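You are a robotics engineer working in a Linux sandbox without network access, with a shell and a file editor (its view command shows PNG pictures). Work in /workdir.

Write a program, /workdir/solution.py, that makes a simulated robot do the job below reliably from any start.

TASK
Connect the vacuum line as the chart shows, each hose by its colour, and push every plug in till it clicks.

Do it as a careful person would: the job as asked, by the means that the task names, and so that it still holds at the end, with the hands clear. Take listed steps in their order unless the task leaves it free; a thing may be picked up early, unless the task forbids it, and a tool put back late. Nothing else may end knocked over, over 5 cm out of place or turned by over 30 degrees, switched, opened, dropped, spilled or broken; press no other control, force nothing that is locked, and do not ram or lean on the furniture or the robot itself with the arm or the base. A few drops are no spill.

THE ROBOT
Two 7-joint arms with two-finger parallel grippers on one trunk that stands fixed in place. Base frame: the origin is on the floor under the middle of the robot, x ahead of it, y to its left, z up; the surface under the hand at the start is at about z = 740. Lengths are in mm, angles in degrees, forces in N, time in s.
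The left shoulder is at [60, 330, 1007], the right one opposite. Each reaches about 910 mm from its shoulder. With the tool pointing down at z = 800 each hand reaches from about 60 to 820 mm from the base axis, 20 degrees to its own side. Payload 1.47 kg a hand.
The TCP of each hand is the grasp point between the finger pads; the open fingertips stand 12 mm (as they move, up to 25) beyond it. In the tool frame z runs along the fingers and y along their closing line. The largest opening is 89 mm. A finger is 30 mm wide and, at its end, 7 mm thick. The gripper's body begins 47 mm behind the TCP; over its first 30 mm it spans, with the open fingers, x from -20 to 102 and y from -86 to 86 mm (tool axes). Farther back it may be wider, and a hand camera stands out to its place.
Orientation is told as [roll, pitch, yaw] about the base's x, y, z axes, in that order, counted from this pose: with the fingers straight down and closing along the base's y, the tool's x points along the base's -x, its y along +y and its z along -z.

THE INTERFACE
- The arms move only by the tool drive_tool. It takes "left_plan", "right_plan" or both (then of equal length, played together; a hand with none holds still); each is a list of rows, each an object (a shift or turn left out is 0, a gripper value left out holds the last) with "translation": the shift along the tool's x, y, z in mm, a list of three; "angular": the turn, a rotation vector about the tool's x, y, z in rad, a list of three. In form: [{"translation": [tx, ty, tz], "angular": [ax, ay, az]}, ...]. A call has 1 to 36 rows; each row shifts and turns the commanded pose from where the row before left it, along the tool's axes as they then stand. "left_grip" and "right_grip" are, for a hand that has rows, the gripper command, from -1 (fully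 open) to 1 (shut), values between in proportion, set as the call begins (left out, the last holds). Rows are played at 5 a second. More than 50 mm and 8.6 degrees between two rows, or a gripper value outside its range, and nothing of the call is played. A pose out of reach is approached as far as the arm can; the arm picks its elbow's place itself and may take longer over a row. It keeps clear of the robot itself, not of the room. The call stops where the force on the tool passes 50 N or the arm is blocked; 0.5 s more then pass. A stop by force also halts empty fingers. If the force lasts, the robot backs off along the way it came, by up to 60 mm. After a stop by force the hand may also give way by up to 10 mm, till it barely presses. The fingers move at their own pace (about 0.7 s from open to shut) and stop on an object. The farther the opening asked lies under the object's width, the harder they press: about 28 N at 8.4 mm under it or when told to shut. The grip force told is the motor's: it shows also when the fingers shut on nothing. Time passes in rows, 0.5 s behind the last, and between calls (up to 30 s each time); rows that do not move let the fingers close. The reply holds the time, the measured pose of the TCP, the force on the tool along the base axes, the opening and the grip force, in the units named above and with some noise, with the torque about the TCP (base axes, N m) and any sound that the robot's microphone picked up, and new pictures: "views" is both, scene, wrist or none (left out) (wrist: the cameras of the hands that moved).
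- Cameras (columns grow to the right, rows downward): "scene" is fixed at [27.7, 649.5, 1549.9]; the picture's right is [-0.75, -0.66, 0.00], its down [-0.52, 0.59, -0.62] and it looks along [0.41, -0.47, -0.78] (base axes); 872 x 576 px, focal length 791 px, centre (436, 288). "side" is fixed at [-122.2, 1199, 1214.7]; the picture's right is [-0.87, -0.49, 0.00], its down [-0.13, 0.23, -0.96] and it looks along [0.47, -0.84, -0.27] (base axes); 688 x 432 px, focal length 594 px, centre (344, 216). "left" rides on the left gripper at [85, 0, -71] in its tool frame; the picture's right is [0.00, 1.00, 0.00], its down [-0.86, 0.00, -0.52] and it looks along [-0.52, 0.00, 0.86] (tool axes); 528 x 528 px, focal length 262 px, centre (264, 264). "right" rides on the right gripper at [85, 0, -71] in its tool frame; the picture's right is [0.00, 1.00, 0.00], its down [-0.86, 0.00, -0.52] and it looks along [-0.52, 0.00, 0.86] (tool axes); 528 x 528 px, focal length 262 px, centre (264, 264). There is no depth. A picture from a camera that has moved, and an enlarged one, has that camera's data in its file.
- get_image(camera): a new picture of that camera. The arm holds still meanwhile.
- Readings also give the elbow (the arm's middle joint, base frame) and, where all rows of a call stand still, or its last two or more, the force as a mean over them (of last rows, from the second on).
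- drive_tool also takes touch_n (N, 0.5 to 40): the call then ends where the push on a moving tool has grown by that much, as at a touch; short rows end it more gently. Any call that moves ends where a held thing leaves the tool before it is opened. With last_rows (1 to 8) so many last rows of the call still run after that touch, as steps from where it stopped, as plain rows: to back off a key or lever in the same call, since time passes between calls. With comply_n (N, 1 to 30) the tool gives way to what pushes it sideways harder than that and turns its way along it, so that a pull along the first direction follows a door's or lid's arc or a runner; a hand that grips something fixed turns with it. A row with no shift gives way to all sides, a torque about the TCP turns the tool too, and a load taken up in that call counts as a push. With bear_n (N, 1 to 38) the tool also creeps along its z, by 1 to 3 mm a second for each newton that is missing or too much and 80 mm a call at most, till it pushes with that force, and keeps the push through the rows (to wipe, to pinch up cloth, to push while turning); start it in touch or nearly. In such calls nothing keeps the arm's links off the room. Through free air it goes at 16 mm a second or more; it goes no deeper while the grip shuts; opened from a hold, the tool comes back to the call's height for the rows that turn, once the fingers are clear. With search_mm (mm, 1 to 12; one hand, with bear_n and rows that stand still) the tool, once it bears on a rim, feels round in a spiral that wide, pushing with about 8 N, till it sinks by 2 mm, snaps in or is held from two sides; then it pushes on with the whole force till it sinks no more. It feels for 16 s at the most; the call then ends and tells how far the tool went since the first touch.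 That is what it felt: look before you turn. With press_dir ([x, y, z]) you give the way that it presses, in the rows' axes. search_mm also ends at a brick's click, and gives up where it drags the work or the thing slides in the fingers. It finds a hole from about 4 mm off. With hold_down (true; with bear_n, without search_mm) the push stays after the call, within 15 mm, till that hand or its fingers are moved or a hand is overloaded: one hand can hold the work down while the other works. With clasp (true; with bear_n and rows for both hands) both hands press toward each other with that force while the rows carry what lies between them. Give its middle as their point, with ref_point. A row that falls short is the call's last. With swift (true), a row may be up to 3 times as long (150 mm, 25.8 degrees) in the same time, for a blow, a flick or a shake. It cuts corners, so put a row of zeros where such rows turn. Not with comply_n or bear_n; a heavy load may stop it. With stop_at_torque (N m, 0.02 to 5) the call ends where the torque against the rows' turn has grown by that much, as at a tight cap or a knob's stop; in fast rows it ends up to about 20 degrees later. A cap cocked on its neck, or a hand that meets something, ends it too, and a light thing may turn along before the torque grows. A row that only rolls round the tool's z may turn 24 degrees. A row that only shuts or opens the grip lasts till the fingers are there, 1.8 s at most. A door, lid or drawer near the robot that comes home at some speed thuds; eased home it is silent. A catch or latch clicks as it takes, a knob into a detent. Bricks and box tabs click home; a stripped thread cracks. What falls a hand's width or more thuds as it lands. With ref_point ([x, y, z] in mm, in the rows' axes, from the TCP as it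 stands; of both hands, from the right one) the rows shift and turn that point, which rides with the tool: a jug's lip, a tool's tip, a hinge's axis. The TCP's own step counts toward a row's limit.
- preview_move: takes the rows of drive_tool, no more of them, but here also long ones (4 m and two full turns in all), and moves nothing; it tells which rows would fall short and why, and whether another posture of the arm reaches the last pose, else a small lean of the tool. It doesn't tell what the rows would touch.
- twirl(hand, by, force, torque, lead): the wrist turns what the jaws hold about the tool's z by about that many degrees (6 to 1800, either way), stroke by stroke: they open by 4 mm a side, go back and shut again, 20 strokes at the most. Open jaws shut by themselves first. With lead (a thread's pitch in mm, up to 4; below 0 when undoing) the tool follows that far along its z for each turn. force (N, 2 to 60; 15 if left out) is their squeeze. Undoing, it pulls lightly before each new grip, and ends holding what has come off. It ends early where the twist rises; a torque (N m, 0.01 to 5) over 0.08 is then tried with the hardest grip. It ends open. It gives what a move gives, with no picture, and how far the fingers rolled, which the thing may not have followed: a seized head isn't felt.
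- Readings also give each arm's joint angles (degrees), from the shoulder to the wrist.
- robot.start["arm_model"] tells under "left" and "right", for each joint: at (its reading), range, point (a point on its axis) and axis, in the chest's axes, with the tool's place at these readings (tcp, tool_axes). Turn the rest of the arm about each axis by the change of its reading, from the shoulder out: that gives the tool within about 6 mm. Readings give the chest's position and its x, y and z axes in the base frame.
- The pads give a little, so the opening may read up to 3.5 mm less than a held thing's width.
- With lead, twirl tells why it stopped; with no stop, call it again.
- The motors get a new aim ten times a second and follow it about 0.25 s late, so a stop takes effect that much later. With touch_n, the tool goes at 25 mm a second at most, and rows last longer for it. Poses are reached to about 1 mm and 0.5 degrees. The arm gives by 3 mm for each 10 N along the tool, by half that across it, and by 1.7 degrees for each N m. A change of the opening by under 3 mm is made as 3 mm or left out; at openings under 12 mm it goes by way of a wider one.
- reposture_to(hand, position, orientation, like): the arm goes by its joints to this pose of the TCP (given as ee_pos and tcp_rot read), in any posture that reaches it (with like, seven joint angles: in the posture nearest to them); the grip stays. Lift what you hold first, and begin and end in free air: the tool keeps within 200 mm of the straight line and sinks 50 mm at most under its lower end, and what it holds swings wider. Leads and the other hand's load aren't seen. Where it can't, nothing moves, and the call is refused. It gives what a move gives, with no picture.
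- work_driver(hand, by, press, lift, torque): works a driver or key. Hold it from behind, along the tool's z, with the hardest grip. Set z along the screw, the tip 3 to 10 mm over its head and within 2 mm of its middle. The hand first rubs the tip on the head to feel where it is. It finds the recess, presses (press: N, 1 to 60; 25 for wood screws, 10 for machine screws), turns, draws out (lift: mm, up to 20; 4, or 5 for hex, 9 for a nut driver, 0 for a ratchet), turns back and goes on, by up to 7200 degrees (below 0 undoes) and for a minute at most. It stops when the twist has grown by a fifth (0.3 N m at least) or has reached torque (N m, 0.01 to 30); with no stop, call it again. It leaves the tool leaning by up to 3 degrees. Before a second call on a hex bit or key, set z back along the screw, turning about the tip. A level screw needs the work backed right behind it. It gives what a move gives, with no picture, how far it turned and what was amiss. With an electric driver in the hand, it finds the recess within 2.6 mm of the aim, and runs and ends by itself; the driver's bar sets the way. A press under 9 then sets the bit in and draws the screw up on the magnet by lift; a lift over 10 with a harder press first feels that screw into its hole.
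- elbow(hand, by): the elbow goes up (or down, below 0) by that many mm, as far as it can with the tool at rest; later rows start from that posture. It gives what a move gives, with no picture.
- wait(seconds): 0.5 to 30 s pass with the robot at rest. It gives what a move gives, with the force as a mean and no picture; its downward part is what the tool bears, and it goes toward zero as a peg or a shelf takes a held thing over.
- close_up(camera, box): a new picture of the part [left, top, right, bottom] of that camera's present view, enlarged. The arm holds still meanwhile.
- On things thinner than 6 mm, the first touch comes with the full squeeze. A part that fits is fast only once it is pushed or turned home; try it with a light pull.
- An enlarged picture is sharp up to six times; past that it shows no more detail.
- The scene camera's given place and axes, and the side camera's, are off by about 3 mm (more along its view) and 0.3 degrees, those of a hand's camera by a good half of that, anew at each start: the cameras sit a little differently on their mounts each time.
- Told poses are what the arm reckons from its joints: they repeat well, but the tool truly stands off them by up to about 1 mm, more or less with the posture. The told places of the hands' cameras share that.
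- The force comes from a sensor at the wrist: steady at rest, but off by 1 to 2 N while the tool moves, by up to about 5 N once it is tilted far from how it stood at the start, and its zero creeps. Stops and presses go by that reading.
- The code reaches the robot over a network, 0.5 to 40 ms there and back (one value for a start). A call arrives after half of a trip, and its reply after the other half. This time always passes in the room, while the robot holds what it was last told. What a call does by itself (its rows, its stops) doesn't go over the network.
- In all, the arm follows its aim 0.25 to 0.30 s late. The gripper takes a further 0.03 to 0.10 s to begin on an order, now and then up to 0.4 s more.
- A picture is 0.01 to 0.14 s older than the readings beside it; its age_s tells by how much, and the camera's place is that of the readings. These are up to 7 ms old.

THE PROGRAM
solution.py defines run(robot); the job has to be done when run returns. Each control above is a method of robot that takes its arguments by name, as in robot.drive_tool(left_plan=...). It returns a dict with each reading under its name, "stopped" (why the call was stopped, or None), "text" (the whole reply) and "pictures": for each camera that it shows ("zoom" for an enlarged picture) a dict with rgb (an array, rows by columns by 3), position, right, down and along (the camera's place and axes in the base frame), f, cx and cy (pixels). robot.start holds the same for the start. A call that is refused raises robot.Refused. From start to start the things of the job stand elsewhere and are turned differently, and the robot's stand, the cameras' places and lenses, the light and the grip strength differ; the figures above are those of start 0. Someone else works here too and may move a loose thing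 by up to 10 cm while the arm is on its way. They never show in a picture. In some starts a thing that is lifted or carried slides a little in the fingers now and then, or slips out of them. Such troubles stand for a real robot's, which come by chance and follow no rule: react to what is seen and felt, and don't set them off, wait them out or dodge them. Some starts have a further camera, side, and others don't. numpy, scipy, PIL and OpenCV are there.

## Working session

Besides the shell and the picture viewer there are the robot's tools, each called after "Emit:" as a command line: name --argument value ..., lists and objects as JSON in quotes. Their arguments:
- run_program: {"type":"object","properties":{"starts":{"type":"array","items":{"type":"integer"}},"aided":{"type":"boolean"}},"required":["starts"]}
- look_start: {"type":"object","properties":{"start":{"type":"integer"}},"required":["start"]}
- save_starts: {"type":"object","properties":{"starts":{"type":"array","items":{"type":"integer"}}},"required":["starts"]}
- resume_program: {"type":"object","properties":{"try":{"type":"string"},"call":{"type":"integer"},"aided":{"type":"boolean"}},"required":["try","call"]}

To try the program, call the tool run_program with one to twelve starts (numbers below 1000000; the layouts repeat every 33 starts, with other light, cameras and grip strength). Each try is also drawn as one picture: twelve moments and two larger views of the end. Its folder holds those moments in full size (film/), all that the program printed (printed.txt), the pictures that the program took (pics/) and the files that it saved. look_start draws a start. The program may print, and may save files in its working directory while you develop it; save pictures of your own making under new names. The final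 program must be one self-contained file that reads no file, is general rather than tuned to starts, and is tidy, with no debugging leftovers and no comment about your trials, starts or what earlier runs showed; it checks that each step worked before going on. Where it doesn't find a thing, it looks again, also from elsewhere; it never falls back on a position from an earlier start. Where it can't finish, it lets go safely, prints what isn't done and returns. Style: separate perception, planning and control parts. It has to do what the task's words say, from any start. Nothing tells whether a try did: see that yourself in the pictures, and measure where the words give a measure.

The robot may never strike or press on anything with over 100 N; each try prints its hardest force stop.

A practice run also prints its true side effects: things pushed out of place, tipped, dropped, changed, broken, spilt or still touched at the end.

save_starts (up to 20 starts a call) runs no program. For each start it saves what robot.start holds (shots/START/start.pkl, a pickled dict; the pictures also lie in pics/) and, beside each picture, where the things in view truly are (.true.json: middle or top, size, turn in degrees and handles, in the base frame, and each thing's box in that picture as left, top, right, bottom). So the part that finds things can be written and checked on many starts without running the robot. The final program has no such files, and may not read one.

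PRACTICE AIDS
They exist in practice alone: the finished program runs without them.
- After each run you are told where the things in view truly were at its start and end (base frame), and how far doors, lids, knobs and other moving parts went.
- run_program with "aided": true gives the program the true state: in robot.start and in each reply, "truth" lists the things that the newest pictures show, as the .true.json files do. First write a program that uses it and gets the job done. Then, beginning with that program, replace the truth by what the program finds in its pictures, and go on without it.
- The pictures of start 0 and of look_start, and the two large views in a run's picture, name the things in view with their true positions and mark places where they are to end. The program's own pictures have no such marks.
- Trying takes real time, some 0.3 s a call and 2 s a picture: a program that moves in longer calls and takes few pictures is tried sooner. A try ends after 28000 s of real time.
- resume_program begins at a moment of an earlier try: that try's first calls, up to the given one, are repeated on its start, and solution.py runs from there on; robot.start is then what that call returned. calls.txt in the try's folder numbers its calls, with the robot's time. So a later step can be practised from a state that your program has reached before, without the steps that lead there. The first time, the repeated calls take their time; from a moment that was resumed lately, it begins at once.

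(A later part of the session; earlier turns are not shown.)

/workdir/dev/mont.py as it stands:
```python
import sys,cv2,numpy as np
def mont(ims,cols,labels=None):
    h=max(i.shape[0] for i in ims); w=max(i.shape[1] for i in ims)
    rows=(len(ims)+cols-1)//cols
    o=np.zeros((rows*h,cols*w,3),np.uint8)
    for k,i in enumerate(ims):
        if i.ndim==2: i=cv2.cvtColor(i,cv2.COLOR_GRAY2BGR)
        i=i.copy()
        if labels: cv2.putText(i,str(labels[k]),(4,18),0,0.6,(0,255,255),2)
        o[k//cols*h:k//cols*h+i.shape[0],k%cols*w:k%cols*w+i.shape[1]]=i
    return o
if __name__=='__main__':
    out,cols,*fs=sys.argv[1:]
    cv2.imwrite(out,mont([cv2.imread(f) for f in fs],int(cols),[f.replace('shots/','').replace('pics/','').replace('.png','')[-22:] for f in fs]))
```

```bash
cd /workdir; ls runs/003_start0 runs/003_start0/pics; cat runs/003_start0/calls.txt | cut -c1-150 | head -8; grep -v -E '^(right_|chest|left_(ee|tcp|wrist|torque|grip|finger))' runs/003_start0/printed.txt | cut -c1-420 | head -60
```

```text
runs/003_start0:
calls.txt
film
film.png
pics
printed.txt
solution.py

runs/003_start0/pics:
000_left.json
000_left.png
000_right.json
000_right.png
000_scene.json
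000_scene.png
000_side.json
000_side.png
001_left.json
001_left.png
002_zoom.json
002_zoom.png
003_zoom.json
003_zoom.png
004_zoom.json
004_zoom.png
005_left.json
005_left.png
006_left.json
006_left.png
007_zoom.json
007_zoom.png
008_left.json
008_left.png
009_zoom.json
009_zoom.png
010_left.json
010_left.png
012_zoom.json
012_zoom.png
024_right.json
024_right.png
024_scene.json
024_scene.png
025_zoom.json
025_zoom.png
1 1.6 s drive_tool
2 1.6 s close_up
3 1.6 s close_up
4 1.6 s close_up
5 1.6 s get_image
6 3.4 s drive_tool
7 3.4 s close_up
8 4.3 s drive_tool
['Refused', 'start']
go left [430. 330. 900.] [0, -20, 0] -> 1.6 [429.7, 329.3, 900.2] [-0.1, -19.7, 0.2] [-0.2, -0.1, -0.2] 88.8 0.1 None
time: 1.6
left_joint angles: [-30.4, -30.4, 34.2, 159.5, 32.4, 29.9, 157.1]
left_elbow: [-21.0, 248.8, 1281.9]
left joints allow a turn about the tool's z of: [360.0, -40.0]
dict_keys(['stopped', 'text', 'time', 'left_ee_pos', 'left_tcp_rot', 'left_wrist_force', 'left_torque', 'left_gripper_width', 'left_finger_force', 'left_joint angles', 'left_elbow', 'right_ee_pos', 'right_tcp_rot', 'right_wrist_force', 'right_torque', 'right_gripper_width', 'right_finger_force', 'right_joint angles', 'right_elbow', "left joints allow a turn about the tool's z of", 'chest position', 'chest axes', 'tru
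[{'name': 'black hose', 'centre': [317.0, 411.0, 744.0], 'corners': [[422.0, 378.0, 749.0], [393.0, 490.0, 749.0], [248.0, 433.0, 743.0], [270.0, 361.0, 743.0]], 'top_z': 749.0}, {'name': 'black hose plug', 'centre': [418.0, 497.0, 749.0], 'size': [17.0, 17.0, 56.0], 'yaw': -76.0, 'tilt': 90, 'foot_top_z': [740.0, 757.0]}, {'name': 'black hose plug', 'centre': [447.0, 385.0, 749.0], 'size': [17.0, 17.0, 56.0], 'yaw':
2.00 times; it has an f, cx and cy of its own
dict_keys(['stopped', 'text', '2.00 times; it has an f, cx and cy of its own', 'truth', 'pictures'])
{'position': array([325.5, 329.2, 937.6]), 'right': array([-0.0031,  1.    , -0.001 ]), 'down': array([0.6317, 0.0027, 0.7752]), 'along': array([ 0.7752,  0.0017, -0.6317]), 'f': 524.8, 'cx': 264.0, 'cy': 264.0, 'age_s': 0.107, 'rgb': (528, 528, 3)}
{'position': array([325.4, 329.2, 937.5]), 'right': array([-0.0031,  1.    , -0.001 ]), 'down': array([0.6317, 0.0026, 0.7752]), 'along': array([ 0.7752,  0.0017, -0.6317]), 'f': 262.4, 'cx': 264.0, 'cy': 264.0, 'age_s': 0.083, 'rgb': (528, 528, 3)}
{'position': array([325.4, 329.3, 937.5]), 'right': array([-0.0031,  1.    , -0.001 ]), 'down': array([0.6316, 0.0026, 0.7753]), 'along': array([ 0.7753,  0.0017, -0.6316]), 'f': 262.4, 'cx': 264.0, 'cy': 264.0, 'age_s': 0.093, 'rgb': (528, 528, 3)}
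taken
dict_keys(['stopped', 'text', 'taken', 'truth', 'pictures'])
go left [480. 300. 810.] [0, -15, 0] -> 3.4 [480.7, 300.8, 809.5] [0.2, -15.1, -0.4] [0.2, 0.5, -0.4] 88.8 0.1 None
go left [455. 317. 800.] [0, 0, 0] -> 4.3 [454.3, 316.5, 799.6] [-0.2, -0.5, 0.1] [0.0, 0.2, 0.0] 40.0 0.1 None
go left [455. 317. 800.] [0, 0, 90] -> 6.5 [455.9, 316.7, 800.6] [0.0, -0.3, 46.1] [-0.1, 0.1, 0.0] 40.0 0.1 None
go left [455. 317. 800.] [0, 0, 0] -> 8.2 [454.5, 316.8, 799.0] [-0.1, 0.2, -0.1] [0.0, 0.1, 0.0] 40.0 0.0 None
go left [400. 260. 770.] [0, 0, 0] -> 9.5 [400.2, 260.7, 770.3] [-0.1, 0.1, -0.1] [0.0, 0.4, -0.3] 0.0 22.7 None
go left [400. 260. 740.] [0, 0, 0] -> 11.0 [400.0, 260.4, 764.7] [0.0, 0.1, 0.0] [-0.1, 0.0, 0.3] 0.0 23.0 stopped in row 5 (left hand): the force on the tool changed by as much as was asked; the commanded pose now lies on the row's line, as far along as the tool got
time: 11.0
left_joint angles: [-76.1, -88.2, 89.4, 146.7, 88.5, 88.9, 137.2]
left_elbow: [41.0, 33.1, 1017.1]
left joints allow a turn about the tool's z of: [310.0, -30.0]
stopped in row 5 (left hand): the force on the tool changed by as much as was asked; the commanded pose now lies on the row's line, as far along as the tool got
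go left [400. 260. 770.] [0, 0, 0] -> 11.7 [400.6, 259.7, 769.9] [0.0, 0.0, 0.0] [-0.1, 0.0, 0.0] 18.0 0.0 None
go left [400. 260. 740.] [0, 0, 0] -> 13.0 [400.8, 259.7, 766.0] [0.0, 0.1, 0.0] [-0.2, 0.1, 0.2] 18.0 0.1 stopped in row 4 (left hand): the force on the tool changed by as much as was asked; the commanded pose now lies on the row's line, as far along as the tool got
go left [400. 260. 770.] [0, 0, 0] -> 14.3 [399.0, 260.0, 769.2] [0.0, 0.1, 0.0] [0.0, 0.0, 0.0] 36.0 0.1 None
go left [400. 260. 740.] [0, 0, 0] -> 15.8 [399.5, 260.9, 764.8] [0.0, 0.1, 0.0] [-0.1, 0.2, 0.2] 36.0 0.0 stopped in row 5 (left hand): the force on the tool changed by as much as was asked; the commanded pose now lies on the row's line, as far along as the tool got
time: 17.2
left_mean force: [-0.1, 0.11, 0.07]
left_joint angles: [-76.0, -87.6, 89.5, 146.8, 88.2, 88.3, 137.2]
left_elbow: [39.9, 33.2, 1020.1]
go left [400. 400. 950.] [0, 0, 0] -> 19.8 [399.4, 398.6, 950.4] [0.0, -0.2, 0.0] [-0.1, 0.2, -0.1] 36.0 0.0 None
go right [ 560.    0. 1000.] [0, -35, 0] -> 21.4 [560.2, 0.1, 999.4] [-0.1, -35.0, 0.1] [0.4, -0.2, -0.3] 88.8 0.1 None
```

View /workdir/runs/003_start0/film.png

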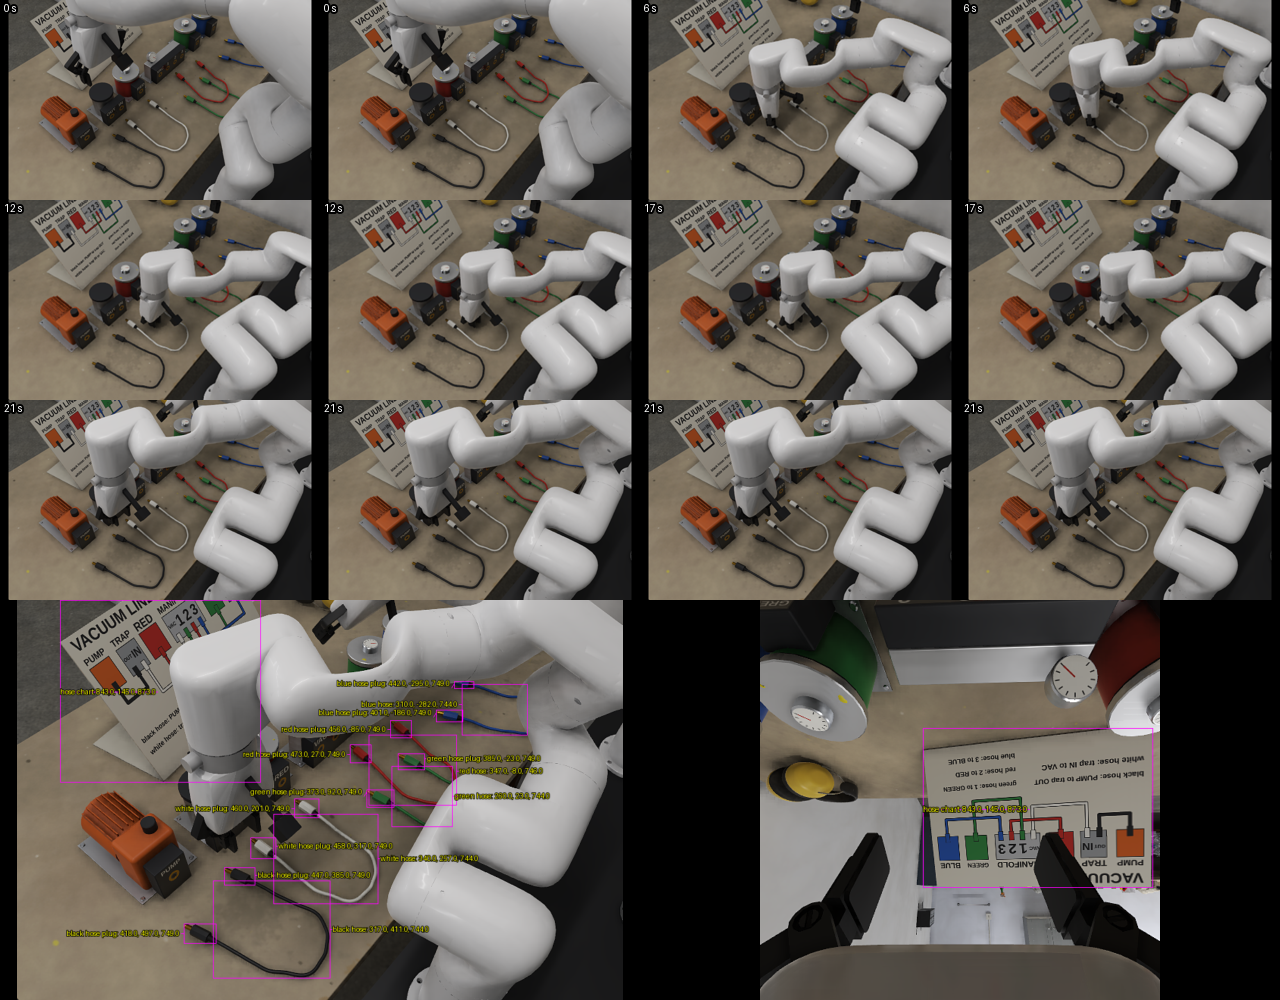

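```bash
cd /workdir; python3 dev/mont.py view/a.png 3 runs/003_start0/pics/{001_left,002_zoom,006_left,007_zoom,008_left,009_zoom,012_zoom,024_right,025_zoom}.png
```

```text
(no output)
```

View /workdir/view/a.png

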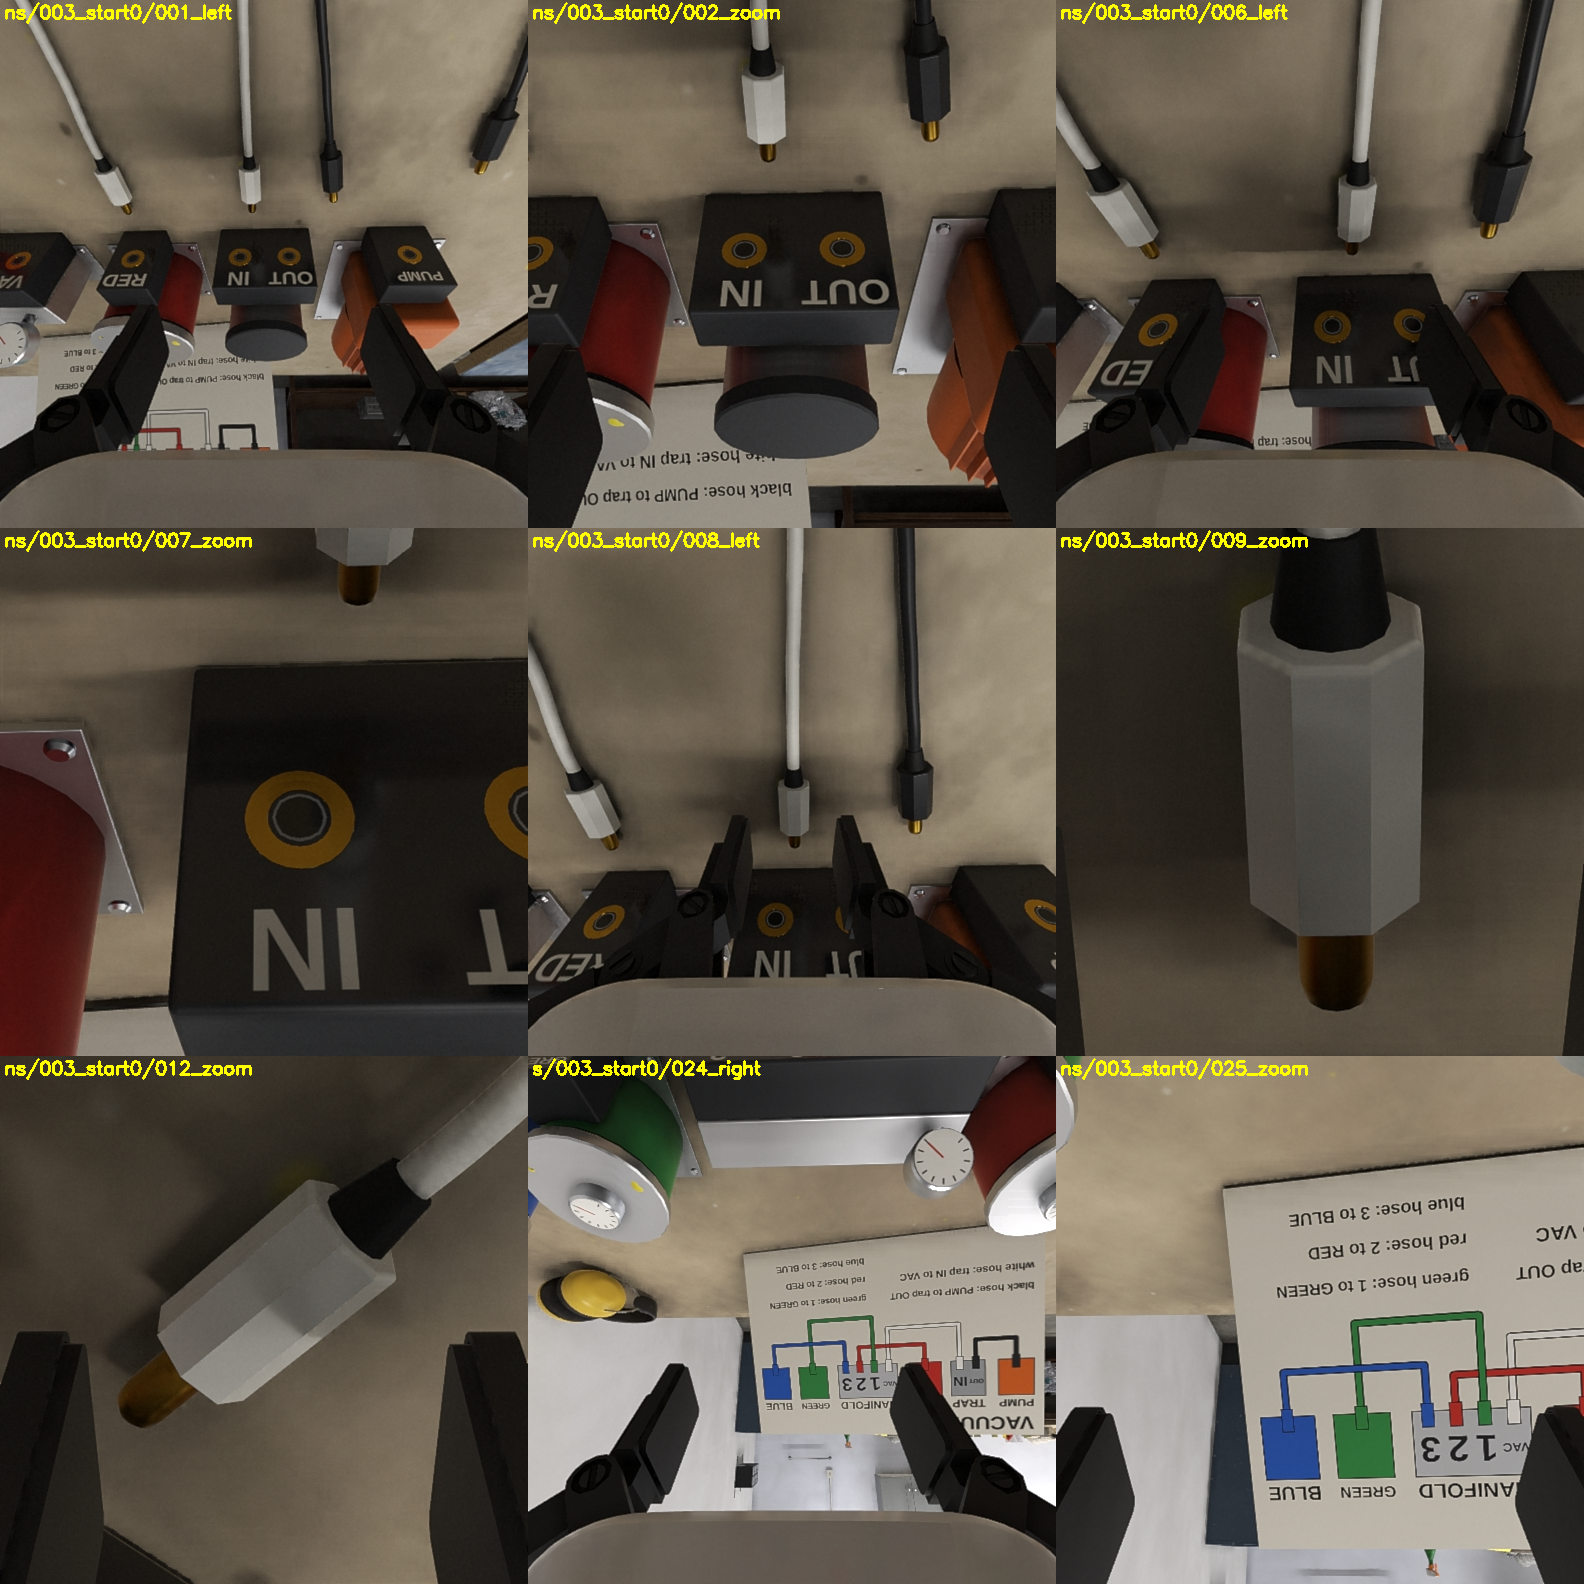

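```bash
cd /workdir; cat > dev/common.py <<'E'
import json,pickle,glob,os,sys,numpy as np,cv2
sys.path.insert(0,'/workdir'); sys.path.insert(0,'/workdir/dev')
from mont import mont
np.set_printoptions(precision=2,suppress=True,linewidth=170)
def load(png):
    c=json.load(open(png[:-4]+'.json'))
    for k in ('position','right','down','along'): c[k]=np.array(c[k],float)
    c['rgb']=cv2.imread(png)[...,::-1].copy()
    return c
def proj(c,P):
    d=np.asarray(P,float)-c['position']; z=d@c['along']
    return np.stack([c['cx']+c['f']*(d@c['right'])/z-.5,c['cy']+c['f']*(d@c['down'])/z-.5],-1)
def ray(c,uv):
    uv=np.asarray(uv,float)
    d=c['along']+((uv[...,:1]+.5-c['cx'])*c['right']+(uv[...,1:]+.5-c['cy'])*c['down'])/c['f']
    return d/np.linalg.norm(d,axis=-1,keepdims=True)
def tri(obs):
    A=np.zeros((3,3));b=np.zeros(3)
    for o,d in obs:
        M=np.eye(3)-np.outer(d,d);A+=M;b+=M@o
    p=np.linalg.solve(A,b)
    return p,[np.linalg.norm(np.cross(p-o,d)) for o,d in obs]
E
cat > dev/rings0.py <<'E'
from common import *
from scipy.optimize import minimize
from scipy import ndimage as ni
def amber(rgb):
    f=cv2.GaussianBlur(rgb.astype(np.float32),(0,0),.6)/255
    h=cv2.cvtColor(f,cv2.COLOR_RGB2HSV)
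    return (h[...,0]>27)&(h[...,0]<52)&(h[...,1]>.55)&(h[...,2]>.15)
def rings(c):
    m=amber(c['rgb']).astype(np.uint8)
    cs,hi=cv2.findContours(m,cv2.RETR_CCOMP,cv2.CHAIN_APPROX_NONE)
    return [cv2.fitEllipse(k) for k,h in zip(cs,hi[0]) if h[2]>=0 and len(k)>15]
if __name__=='__main__':
  for n in ['001_left','002_zoom','006_left','007_zoom','008_left','000_right','000_scene','024_scene']:
    c=load(f'runs/003_start0/pics/{n}.png')
    print(n)
    for e in sorted(rings(c)):
        d=ray(c,e[0]); 
        print('  ',np.array(e[0]),np.array(e[1]),[ (c['position']+d*(z-c['position'][2])/d[2]) for z in (775,780,785)])
E
python3 dev/rings0.py
```

```text
001_left
   [132.55 258.32] [16.91 24.68] [array([518.13, 203.82, 775.  ]), array([512.22, 207.67, 780.  ]), array([506.3 , 211.51, 785.  ])]
   [239.69 256.73] [18.02 23.4 ] [array([515.34, 306.83, 775.  ]), array([509.51, 307.51, 780.  ]), array([503.68, 308.2 , 785.  ])]
   [288.69 255.94] [18.23 23.5 ] [array([513.99, 353.4 , 775.  ]), array([508.2 , 352.65, 780.  ]), array([502.41, 351.91, 785.  ])]
   [333.15 196.85] [8.03 8.72] [array([446.21, 381.44, 775.  ]), array([442.51, 379.83, 780.  ]), array([438.81, 378.22, 785.  ])]
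   [409.46 254.23] [17.63 26.65] [array([511.02, 466.79, 775.  ]), array([505.33, 462.56, 780.  ]), array([499.63, 458.33, 785.  ])]
002_zoom
   [215.77 249.82] [34.74 45.5 ] [array([514.84, 306.92, 775.  ]), array([509.02, 307.61, 780.  ]), array([503.2 , 308.29, 785.  ])]
   [313.86 248.33] [35.04 46.06] [array([513.56, 353.46, 775.  ]), array([507.78, 352.71, 780.  ]), array([502.  , 351.96, 785.  ])]
   [402.4  130.54] [16.96 20.48] [array([446.09, 381.35, 775.  ]), array([442.38, 379.75, 780.  ]), array([438.67, 378.14, 785.  ])]
006_left
   [101.43 329.56] [27.66 43.32] [array([520.18, 203.72, 775.  ]), array([511.46, 209.8 , 780.  ]), array([502.73, 215.88, 785.  ])]
   [276.19 326.58] [32.02 36.33] [array([517.83, 308.22, 775.  ]), array([509.25, 307.79, 780.  ]), array([500.66, 307.36, 785.  ])]
007_zoom
   [299.21 291.54] [ 97.44 110.35] [array([518.2 , 307.48, 775.  ]), array([509.6 , 307.08, 780.  ]), array([500.99, 306.68, 785.  ])]
008_left
   [ 75.37 393.7 ] [26.35 47.66] [array([520.39, 201.64, 775.  ]), array([512.36, 207.72, 780.  ]), array([504.32, 213.8 , 785.  ])]
   [247.04 391.59] [32.99 35.35] [array([517.6 , 306.68, 775.  ]), array([509.72, 307.21, 780.  ]), array([501.83, 307.74, 785.  ])]
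000_right
   [120.02 219.03] [3.96 7.93] [array([ 452.1 , -268.39,  775.  ]), array([ 450.13, -265.5 ,  780.  ]), array([ 448.15, -262.6 ,  785.  ])]
   [182.13 194.4 ] [4.65 7.96] [array([ 414.26, -167.72,  775.  ]), array([ 412.79, -166.16,  780.  ]), array([ 411.32, -164.6 ,  785.  ])]
   [201.24 263.29] [ 6.96 12.72] [array([ 530.85, -154.33,  775.  ]), array([ 527.83, -152.95,  780.  ]), array([ 524.81, -151.56,  785.  ])]
   [267.95 261.68] [ 7.85 12.57] [array([527.68, -42.37, 775.  ]), array([524.71, -42.47, 780.  ]), array([521.73, -42.57, 785.  ])]
   [295.84 260.96] [ 7.9  12.53] [array([526.28,   4.19, 775.  ]), array([523.32,   3.47, 780.  ]), array([520.36,   2.75, 785.  ])]
   [323.56 260.43] [ 7.45 13.45] [array([525.26,  50.37, 775.  ]), array([522.32,  49.04, 780.  ]), array([519.38,  47.71, 785.  ])]
   [351.51 259.37] [ 7.07 13.89] [array([523.2 ,  96.63, 775.  ]), array([520.28,  94.69, 780.  ]), array([517.36,  92.75, 785.  ])]
000_scene
   [225.44 396.29] [10.44 19.65] [array([510.96, 459.85, 775.  ]), array([507.84, 461.08, 780.  ]), array([504.72, 462.3 , 785.  ])]
   [245.51 470.57] [ 6.47 11.5 ] [array([423.87, 503.88, 775.  ]), array([421.31, 504.82, 780.  ]), array([418.75, 505.76, 785.  ])]
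   [297.54 333.94] [ 9.26 17.13] [array([513.81, 347.62, 775.  ]), array([510.68, 349.57, 780.  ]), array([507.54, 351.52, 785.  ])]
   [325.   310.38] [ 8.7  16.91] [array([514.77, 301.45, 775.  ]), array([511.62, 303.7 , 780.  ]), array([508.48, 305.94, 785.  ])]
   [381.4 261.8] [ 8.02 16.35] [array([517.13, 199.31, 775.  ]), array([513.97, 202.21, 780.  ]), array([510.81, 205.12, 785.  ])]
   [402.78 289.65] [5.72 7.48] [array([465.35, 214.67, 775.  ]), array([462.53, 217.47, 780.  ]), array([459.71, 220.28, 785.  ])]
   [436.74 214.  ] [ 8.08 15.87] [array([519.85,  88.37, 775.  ]), array([516.68,  91.99, 780.  ]), array([513.5 ,  95.61, 785.  ])]
   [478.61 177.72] [ 7.1  15.21] [array([522.26,  -3.73, 775.  ]), array([519.06,   0.49, 780.  ]), array([515.87,   4.7 , 785.  ])]
   [507.97 277.15] [5.62 9.77] [array([379.15, 111.77, 775.  ]), array([376.88, 115.24, 780.  ]), array([374.61, 118.71, 785.  ])]
   [542.88 121.9 ] [ 5.39 13.22] [array([ 526.54, -161.12,  775.  ]), array([ 523.32, -155.89,  780.  ]), array([ 520.1 , -150.66,  785.  ])]
   [607.8 162.3] [5.32 9.67] [array([ 403.43, -150.88,  775.  ]), array([ 401.  , -145.71,  780.  ]), array([ 398.58, -140.55,  785.  ])]
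   [624.9  115.51] [5.36 8.19] [array([ 442.1 , -255.37,  775.  ]), array([ 439.42, -249.53,  780.  ]), array([ 436.75, -243.69,  785.  ])]
024_scene
   [225.54 396.21] [10.91 20.22] [array([510.97, 459.71, 775.  ]), array([507.85, 460.93, 780.  ]), array([504.73, 462.16, 785.  ])]
   [245.61 470.51] [ 6.41 11.65] [array([423.83, 503.77, 775.  ]), array([421.28, 504.71, 780.  ]), array([418.72, 505.65, 785.  ])]
   [381.33 261.64] [ 9.16 16.64] [array([517.38, 199.17, 775.  ]), array([514.22, 202.08, 780.  ]), array([511.06, 204.98, 785.  ])]
   [402.63 289.66] [5.63 7.17] [array([465.48, 214.81, 775.  ]), array([462.66, 217.62, 780.  ]), array([459.83, 220.42, 785.  ])]
   [436.64 214.06] [ 8.43 15.56] [array([519.88,  88.55, 775.  ]), array([516.71,  92.17, 780.  ]), array([513.53,  95.78, 785.  ])]
   [607.67 161.95] [5.59 9.57] [array([ 403.97, -151.38,  775.  ]), array([ 401.54, -146.21,  780.  ]), array([ 399.11, -141.04,  785.  ])]
```

```bash
cd /workdir; cat > dev/rows0.py <<'E'
from rings0 import *
S=np.array([462,352.5,307.5,207.5,92.5,47.5,2.5,-42.5,-152.5,-272.5]); S-=S.mean()
out={}
for s in range(33):
    st=pickle.load(open(f'shots/{s}/start.pkl','rb'))
    th=sum([json.load(open(f))['things'] for f in glob.glob(f'shots/{s}/pics/*.true.json')],[])
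    z=min(t['centre'][2] for t in th if 'plug' in t['name'])-8.5+40
    cams=[st['pictures'][k] for k in ('left','right','scene')]
    maps=[cv2.GaussianBlur(amber(c['rgb']).astype(np.float32),(0,0),3) for c in cams]
    def pts(x,y,a):
        return np.stack([x[...,None]-np.sin(a)[...,None]*S,y[...,None]+np.cos(a)[...,None]*S,z+0*S*x[...,None]],-1)
    def sc(P):
        t=0
        for c,m in zip(cams,maps):
            uv=proj(c,P); t=t+np.minimum(.4,ni.map_coordinates(m,[uv[...,1],uv[...,0]],order=1)).sum(-1)
        return t
    X,Y,A=np.meshgrid(np.arange(450,860,5.),np.arange(-150,200,5.),np.radians(np.arange(-25,25,1.)))
    v=sc(pts(X,Y,A)); i=v.argmax(); x,y,a=X.flat[i],Y.flat[i],A.flat[i]
    P=pts(np.array(x),np.array(y),np.array(a)); out[s]=(P,a)
    r=np.minimum(np.hypot(P[:,0]-60-20,P[:,1]-330),np.hypot(P[:,0]-60-20,P[:,1]+330))
    print(s,x,y,round(np.degrees(a)),round(v.max(),1),P[0,:2].round(),P[-1,:2].round(),'reach',r.max().round(),r.argmax())
pickle.dump(out,open('dev/rows.pkl','wb'))
E
python3 dev/rows0.py
```

```text
0 520.0 95.0 2 8.0 [507. 456.] [ 533. -278.] reach 551.0 6
1 520.0 -45.0 1 5.3 [514. 316.] [ 527. -418.] reach 520.0 4
2 575.0 110.0 5 9.7 [543. 470.] [ 608. -262.] reach 595.0 6
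3 690.0 -20.0 11 9.6 [621. 335.] [ 761. -386.] reach 683.0 9
4 525.0 85.0 5 6.2 [493. 445.] [ 558. -287.] reach 554.0 6
5 790.0 60.0 2 10.2 [777. 421.] [ 803. -313.] reach 782.0 5
6 535.0 -5.0 1 6.2 [529. 356.] [ 542. -378.] reach 555.0 4
7 510.0 80.0 3 8.7 [491. 441.] [ 530. -292.] reach 536.0 6
8 515.0 -80.0 0 8.5 [515. 282.] [ 515. -453.] reach 530.0 3
9 685.0 10.0 13 10.2 [604. 362.] [ 769. -353.] reach 690.0 4
10 535.0 105.0 5 10.8 [503. 465.] [ 568. -267.] reach 565.0 6
11 570.0 -45.0 -6 9.9 [608. 315.] [ 531. -416.] reach 569.0 3
12 530.0 75.0 6 7.3 [492. 435.] [ 569. -296.] reach 554.0 6
13 560.0 -30.0 -9 9.1 [617. 327.] [ 502. -398.] reach 561.0 4
14 705.0 10.0 -6 7.3 [743. 370.] [ 666. -361.] reach 705.0 4
15 680.0 85.0 14 10.1 [593. 436.] [ 770. -277.] reach 701.0 6
16 505.0 85.0 2 7.3 [492. 446.] [ 518. -288.] reach 533.0 6
17 595.0 60.0 4 11.1 [570. 421.] [ 621. -312.] reach 611.0 5
18 605.0 25.0 -6 6.7 [643. 385.] [ 566. -346.] reach 610.0 4
19 745.0 -10.0 7 4.2 [701. 349.] [ 790. -380.] reach 735.0 4
20 625.0 -5.0 1 10.6 [619. 356.] [ 632. -378.] reach 631.0 4
21 690.0 50.0 -7 6.6 [734. 409.] [ 645. -320.] reach 687.0 5
22 560.0 5.0 7 8.6 [516. 364.] [ 605. -365.] reach 582.0 4
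23 585.0 20.0 9 7.1 [528. 377.] [ 643. -348.] reach 598.0 4
24 750.0 -35.0 3 6.8 [731. 326.] [ 770. -407.] reach 729.0 4
25 530.0 -135.0 -4 2.2 [555. 226.] [ 504. -507.] reach 548.0 3
26 570.0 40.0 8 10.3 [520. 398.] [ 622. -329.] reach 590.0 5
27 760.0 30.0 -6 9.4 [798. 390.] [ 721. -341.] reach 746.0 4
28 595.0 -35.0 -4 10.7 [620. 326.] [ 569. -407.] reach 589.0 4
29 575.0 -140.0 -6 11.1 [613. 220.] [ 536. -511.] reach 587.0 3
30 765.0 -10.0 12 7.8 [690. 344.] [ 843. -375.] reach 764.0 9
31 705.0 5.0 2 10.2 [692. 366.] [ 718. -368.] reach 706.0 4
32 610.0 -25.0 0 7.2 [610. 337.] [ 610. -398.] reach 608.0 4
```

```bash
cd /workdir; cat > dev/explib.py <<'E'
import numpy as np, pickle, time, os
from scipy.spatial.transform import Rotation as Rot
from scipy.optimize import least_squares
np.set_printoptions(precision=1,suppress=True,linewidth=200)
R0=np.diag([-1.,1,-1])
def rpy(r): return Rot.from_euler('xyz',r,degrees=True).as_matrix()@R0
def extra(r): return [l for l in r['text'].split('\n') if not l.startswith(('left','right','chest','time'))]
class A:
    def __init__(s,robot): s.r=robot; s.last=robot.start
    def pose(s,h): return np.array(s.last[h+'_ee_pos'],float),rpy(s.last[h+'_tcp_rot'])
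    def log(s,h,*t):
        l=s.last
        print(*t,'->',l['time'],l[h+'_ee_pos'],l[h+'_tcp_rot'],'F',l[h+'_wrist_force'],'T',l[h+'_torque'],'w',l[h+'_gripper_width'],l[h+'_finger_force'],np.round(l[h+'_joint angles']).astype(int),[e[:200] for e in extra(l)])
    def go(s,h,p,rot,grip=None,step=40,still=0,**kw):
        p0,Ra=s.pose(h); Rb=rpy(rot); p=np.array(p,float)
        rv=Rot.from_matrix(Ra.T@Rb).as_rotvec()
        n=max(1,int(np.ceil(max(np.linalg.norm(p-p0)/step,np.degrees(np.linalg.norm(rv))/8))))
        rows=[];R=Ra
        for i in range(n):
            rows.append(dict(translation=(R.T@(p-p0)/n).tolist(),angular=(rv/n).tolist())); R=R@Rot.from_rotvec(rv/n).as_matrix()
        a={h+'_plan':rows+[{}]*still}
        if grip is not None: a[h+'_grip']=grip
        s.last=s.r.drive_tool(**a,**kw)
        s.log(h,'go',p,np.array(rot))
        return s.last
    def rel(s,h,d,n=1,grip=None,still=0,**kw):
        p0,R=s.pose(h)
        a={h+'_plan':[dict(translation=(R.T@np.array(d,float)/n).tolist())]*n+[{}]*still}
        if grip is not None: a[h+'_grip']=grip
        s.last=s.r.drive_tool(**a,**kw); s.log(h,'rel',np.array(d),grip)
        return s.last
    def rep(s,h,p,rot,like):
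        try:
            s.last=s.r.reposture_to(hand=h,position=[float(x) for x in p],orientation=[float(x) for x in rot],like=like); s.log(h,'rep',p,rot)
        except s.r.Refused as e: print('refused',e)
    def truth(s,cam,name):
        r=s.r.get_image(camera=cam)
        print('  truth',[(t['centre'],t.get('yaw'),t.get('tilt')) for t in r['truth'] if t['name']==name+' hose plug'])
def G(w): return 1-w/44.6
E
cat dev/explib.py - > solution.py <<'E'
def run(robot):
    a=A(robot); h='left'
    t=time.time()
    a.rep(h,[430,300,1000],[0,0,0],[0,-10,0,110,0,80,-165])
    print(robot.preview_move(left_plan=[dict(translation=[-20,17,200]),dict(angular=[0,0,0.8]),dict(angular=[0,0,0.8]),dict(translation=[-500,0,0])])['text'])
    a.go(h,[449,317,800],[0,0,1],grip=G(32))
    for d in ([.3,0,0],[.3,0,0],[.3,0,0],[-.5,0,0],[0,.5,0],[0,-.5,0],[0,0,.5],[0,0,-.5],[0,0,0]): a.rel(h,d)
    a.go(h,[449,317,800],[0,0,1])
    a.go(h,[449,317,766.5],[0,0,1],step=10,touch_n=5,views='wrist')
    a.rel(h,[0,0,0],grip=1)
    a.truth(h,'white'); robot.close_up(camera=h,box=[176,250,352,426])
    a.rel(h,[0,0,31.5],n=3)
    a.truth(h,'white'); robot.close_up(camera=h,box=[176,250,352,426])
    a.go(h,[462,306,798],[0,0,1.8]);a.go(h,[462,306,798],[0,0,1.8])
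    a.truth(h,'white'); robot.close_up(camera=h,box=[176,250,352,426])
    robot.close_up(camera='side',box=[210,240,330,320])
    robot.close_up(camera='scene',box=[260,220,440,340])
    d=np.array([1,.031,0])
    for i in range(20):
        r=a.rel(h,2*d)
        if r[h+'_wrist_force'][0]<-36 or 'click' in r['text']: break
    print(r['text']); print(r.keys())
    a.truth(h,'white'); robot.close_up(camera=h,box=[176,250,352,426])
    robot.close_up(camera='side',box=[210,240,330,320])
    robot.close_up(camera='scene',box=[260,220,440,340])
    for i in range(3): a.rel(h,-1*d)
    a.rel(h,[0,0,0],grip=G(30))
    a.rel(h,[0,0,40],n=3)
    a.truth(h,'white'); robot.close_up(camera=h,box=[176,200,352,376])
    print(time.time()-t)
E
```

```text
(no output)
```

Emit:
run_program --starts '[0]' --aided true

```text
start 0: the program ran to its end; ended at 43 s after 57 calls; force stops 0; side effects: none; picture: runs/004_start0/film.png
truly, at the start (base frame, mm): black hose middle [317.0, 411.0, 744.0]; black hose plug middle [418.0, 497.0, 749.0], turned -76.0 degrees; black hose plug middle [447.0, 385.0, 749.0], turned -76.0 degrees; white hose middle [340.0, 257.0, 744.0]; white hose plug middle [458.0, 317.0, 749.0], turned -89.0 degrees; white hose plug middle [460.0, 201.0, 749.0], turned -89.0 degrees; red hose middle [347.0, -8.0, 746.0]; red hose plug middle [473.0, 27.0, 749.0], turned -99.0 degrees; red hose plug middle [456.0, -85.0, 749.0], turned -100.0 degrees; green hose middle [260.0, 23.0, 744.0]; green hose plug middle [373.0, 92.0, 749.0], turned -84.0 degrees; green hose plug middle [385.0, -23.0, 749.0], turned -85.0 degrees; blue hose middle [310.0, -282.0, 744.0]; blue hose plug middle [401.0, -186.0, 749.0], turned -70.0 degrees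; blue hose plug middle [442.0, -295.0, 749.0], turned -70.0 degrees
truly, at the end (base frame, mm): black hose middle [317.0, 411.0, 744.0]; black hose plug middle [418.0, 497.0, 749.0], turned -76.0 degrees; black hose plug middle [447.0, 385.0, 749.0], turned -76.0 degrees; white hose middle [364.0, 263.0, 754.0]; white hose plug middle [502.0, 306.0, 780.0], turned -88.0 degrees; white hose plug middle [460.0, 201.0, 749.0], turned -87.0 degrees; red hose middle [347.0, -8.0, 746.0]; red hose plug middle [473.0, 27.0, 749.0], turned -99.0 degrees; red hose plug middle [456.0, -85.0, 749.0], turned -100.0 degrees; green hose middle [260.0, 23.0, 744.0]; green hose plug middle [373.0, 92.0, 749.0], turned -84.0 degrees; green hose plug middle [385.0, -23.0, 749.0], turned -85.0 degrees; blue hose middle [310.0, -282.0, 744.0]; blue hose plug middle [401.0, -186.0, 749.0], turned -70.0 degrees; blue hose plug middle [442.0, -295.0, 749.0], turned -70.0 degrees; hose chart middle [843.0, 145.0, 873.0], turned -80.0 degrees
 [493.2, 306.0, 797.3] [0.4, 0.6, 1.6] F [-16.6, 0.7, 5.7] T [0.0, 0.12, 0.04] w 16.4 27.8 [ 110  -38 -106  132  -51   50 -139] ['heard: snap']
rel [2.  0.1 0. ] None -> 38.0 [493.2, 305.9, 797.2] [0.5, 0.5, 1.7] F [-22.3, 2.3, 9.9] T [0.02, 0.03, 0.06] w 16.4 27.9 [ 110  -38 -106  132  -51   50 -139] []
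time: 38.0
left_ee_pos: [493.2, 305.9, 797.2]
left_tcp_rot: [0.5, 0.5, 1.7]
left_wrist_force: [-22.3, 2.3, 9.9]
left_torque: [0.02, 0.03, 0.06]
left_gripper_width: 16.4
left_finger_force: 27.9
left_joint angles: [110.4, -37.8, -105.7, 131.7, -50.9, 50.3, -138.9]
left_elbow: [174.0, 491.0, 1230.0]
right_ee_pos: [388.0, -50.1, 1083.2]
right_tcp_rot: [0.0, 0.0, 0.0]
right_wrist_force: [-0.1, -0.1, -0.3]
right_torque: [0.01, -0.01, 0.0]
right_gripper_width: 88.8
right_finger_force: 0.2
right_joint angles: [36.6, -9.1, 3.5, 107.8, 0.6, 81.3, -140.0]
right_elbow: [62.0, -324.1, 1305.2]
left joints allow a turn about the tool's z of: [40.0, -340.0]
chest position: [-0.6, 0.0, 1006.9]
chest axes: [[1.0, 0.0, 0.0007], [0.0, 1.0, 0.0001], [-0.0007, -0.0001, 1.0]]
dict_keys(['stopped', 'text', 'time', 'left_ee_pos', 'left_tcp_rot', 'left_wrist_force', 'left_torque', 'left_gripper_width', 'left_finger_force', 'left_joint angles', 'left_elbow', 'right_ee_pos', 'right_tcp_rot', 'right_wrist_force', 'right_torque', 'right_gripper_width', 'right_finger_force', 'right_joint angles', 'right_elbow', "left joints allow a turn about the tool's z of", 'chest position', 'chest axes', 'truth', 'pictures'])
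  truth [([502.0, 306.0, 780.0], -88.0, 90), ([460.0, 201.0, 749.0], -87.0, 90)]
rel [-1. -0. -0.] None -> 38.8 [493.3, 306.0, 797.2] [0.5, 0.6, 1.6] F [-19.2, 0.5, 6.3] T [0.04, 0.06, 0.08] w 16.4 28.0 [ 110  -38 -106  132  -51   50 -139] []
rel [-1. -0. -0.] None -> 39.5 [493.3, 305.9, 797.2] [0.5, 0.6, 1.6] F [-17.6, 1.3, 5.8] T [0.04, 0.09, 0.04] w 16.4 28.2 [ 110  -38 -106  132  -51   50 -139] []
rel [-1. -0. -0.] None -> 40.2 [493.3, 306.0, 797.2] [0.5, 0.6, 1.6] F [-14.1, 0.8, 4.3] T [0.02, 0.15, 0.04] w 16.4 28.0 [ 110  -38 -106  132  -51   50 -139] []
rel [0 0 0] 0.32735426008968616 -> 42.0 [493.3, 306.0, 797.2] [0.5, 0.5, 1.6] F [0.1, 0.0, -0.1] T [0.0, 0.01, 0.0] w 30.4 0.1 [ 110  -38 -105  132  -51   50 -139] []
rel [ 0  0 40] None -> 43.1 [498.8, 306.6, 837.5] [0.3, -0.3, 1.6] F [-0.3, 0.1, 0.1] T [-0.03, -0.01, 0.0] w 30.4 0.0 [ 104  -36  -97  131  -46   54 -142] []
  truth [([502.0, 306.0, 780.0], -88.0, 90), ([460.0, 201.0, 749.0], -87.0, 90)]
41.34926986694336
```

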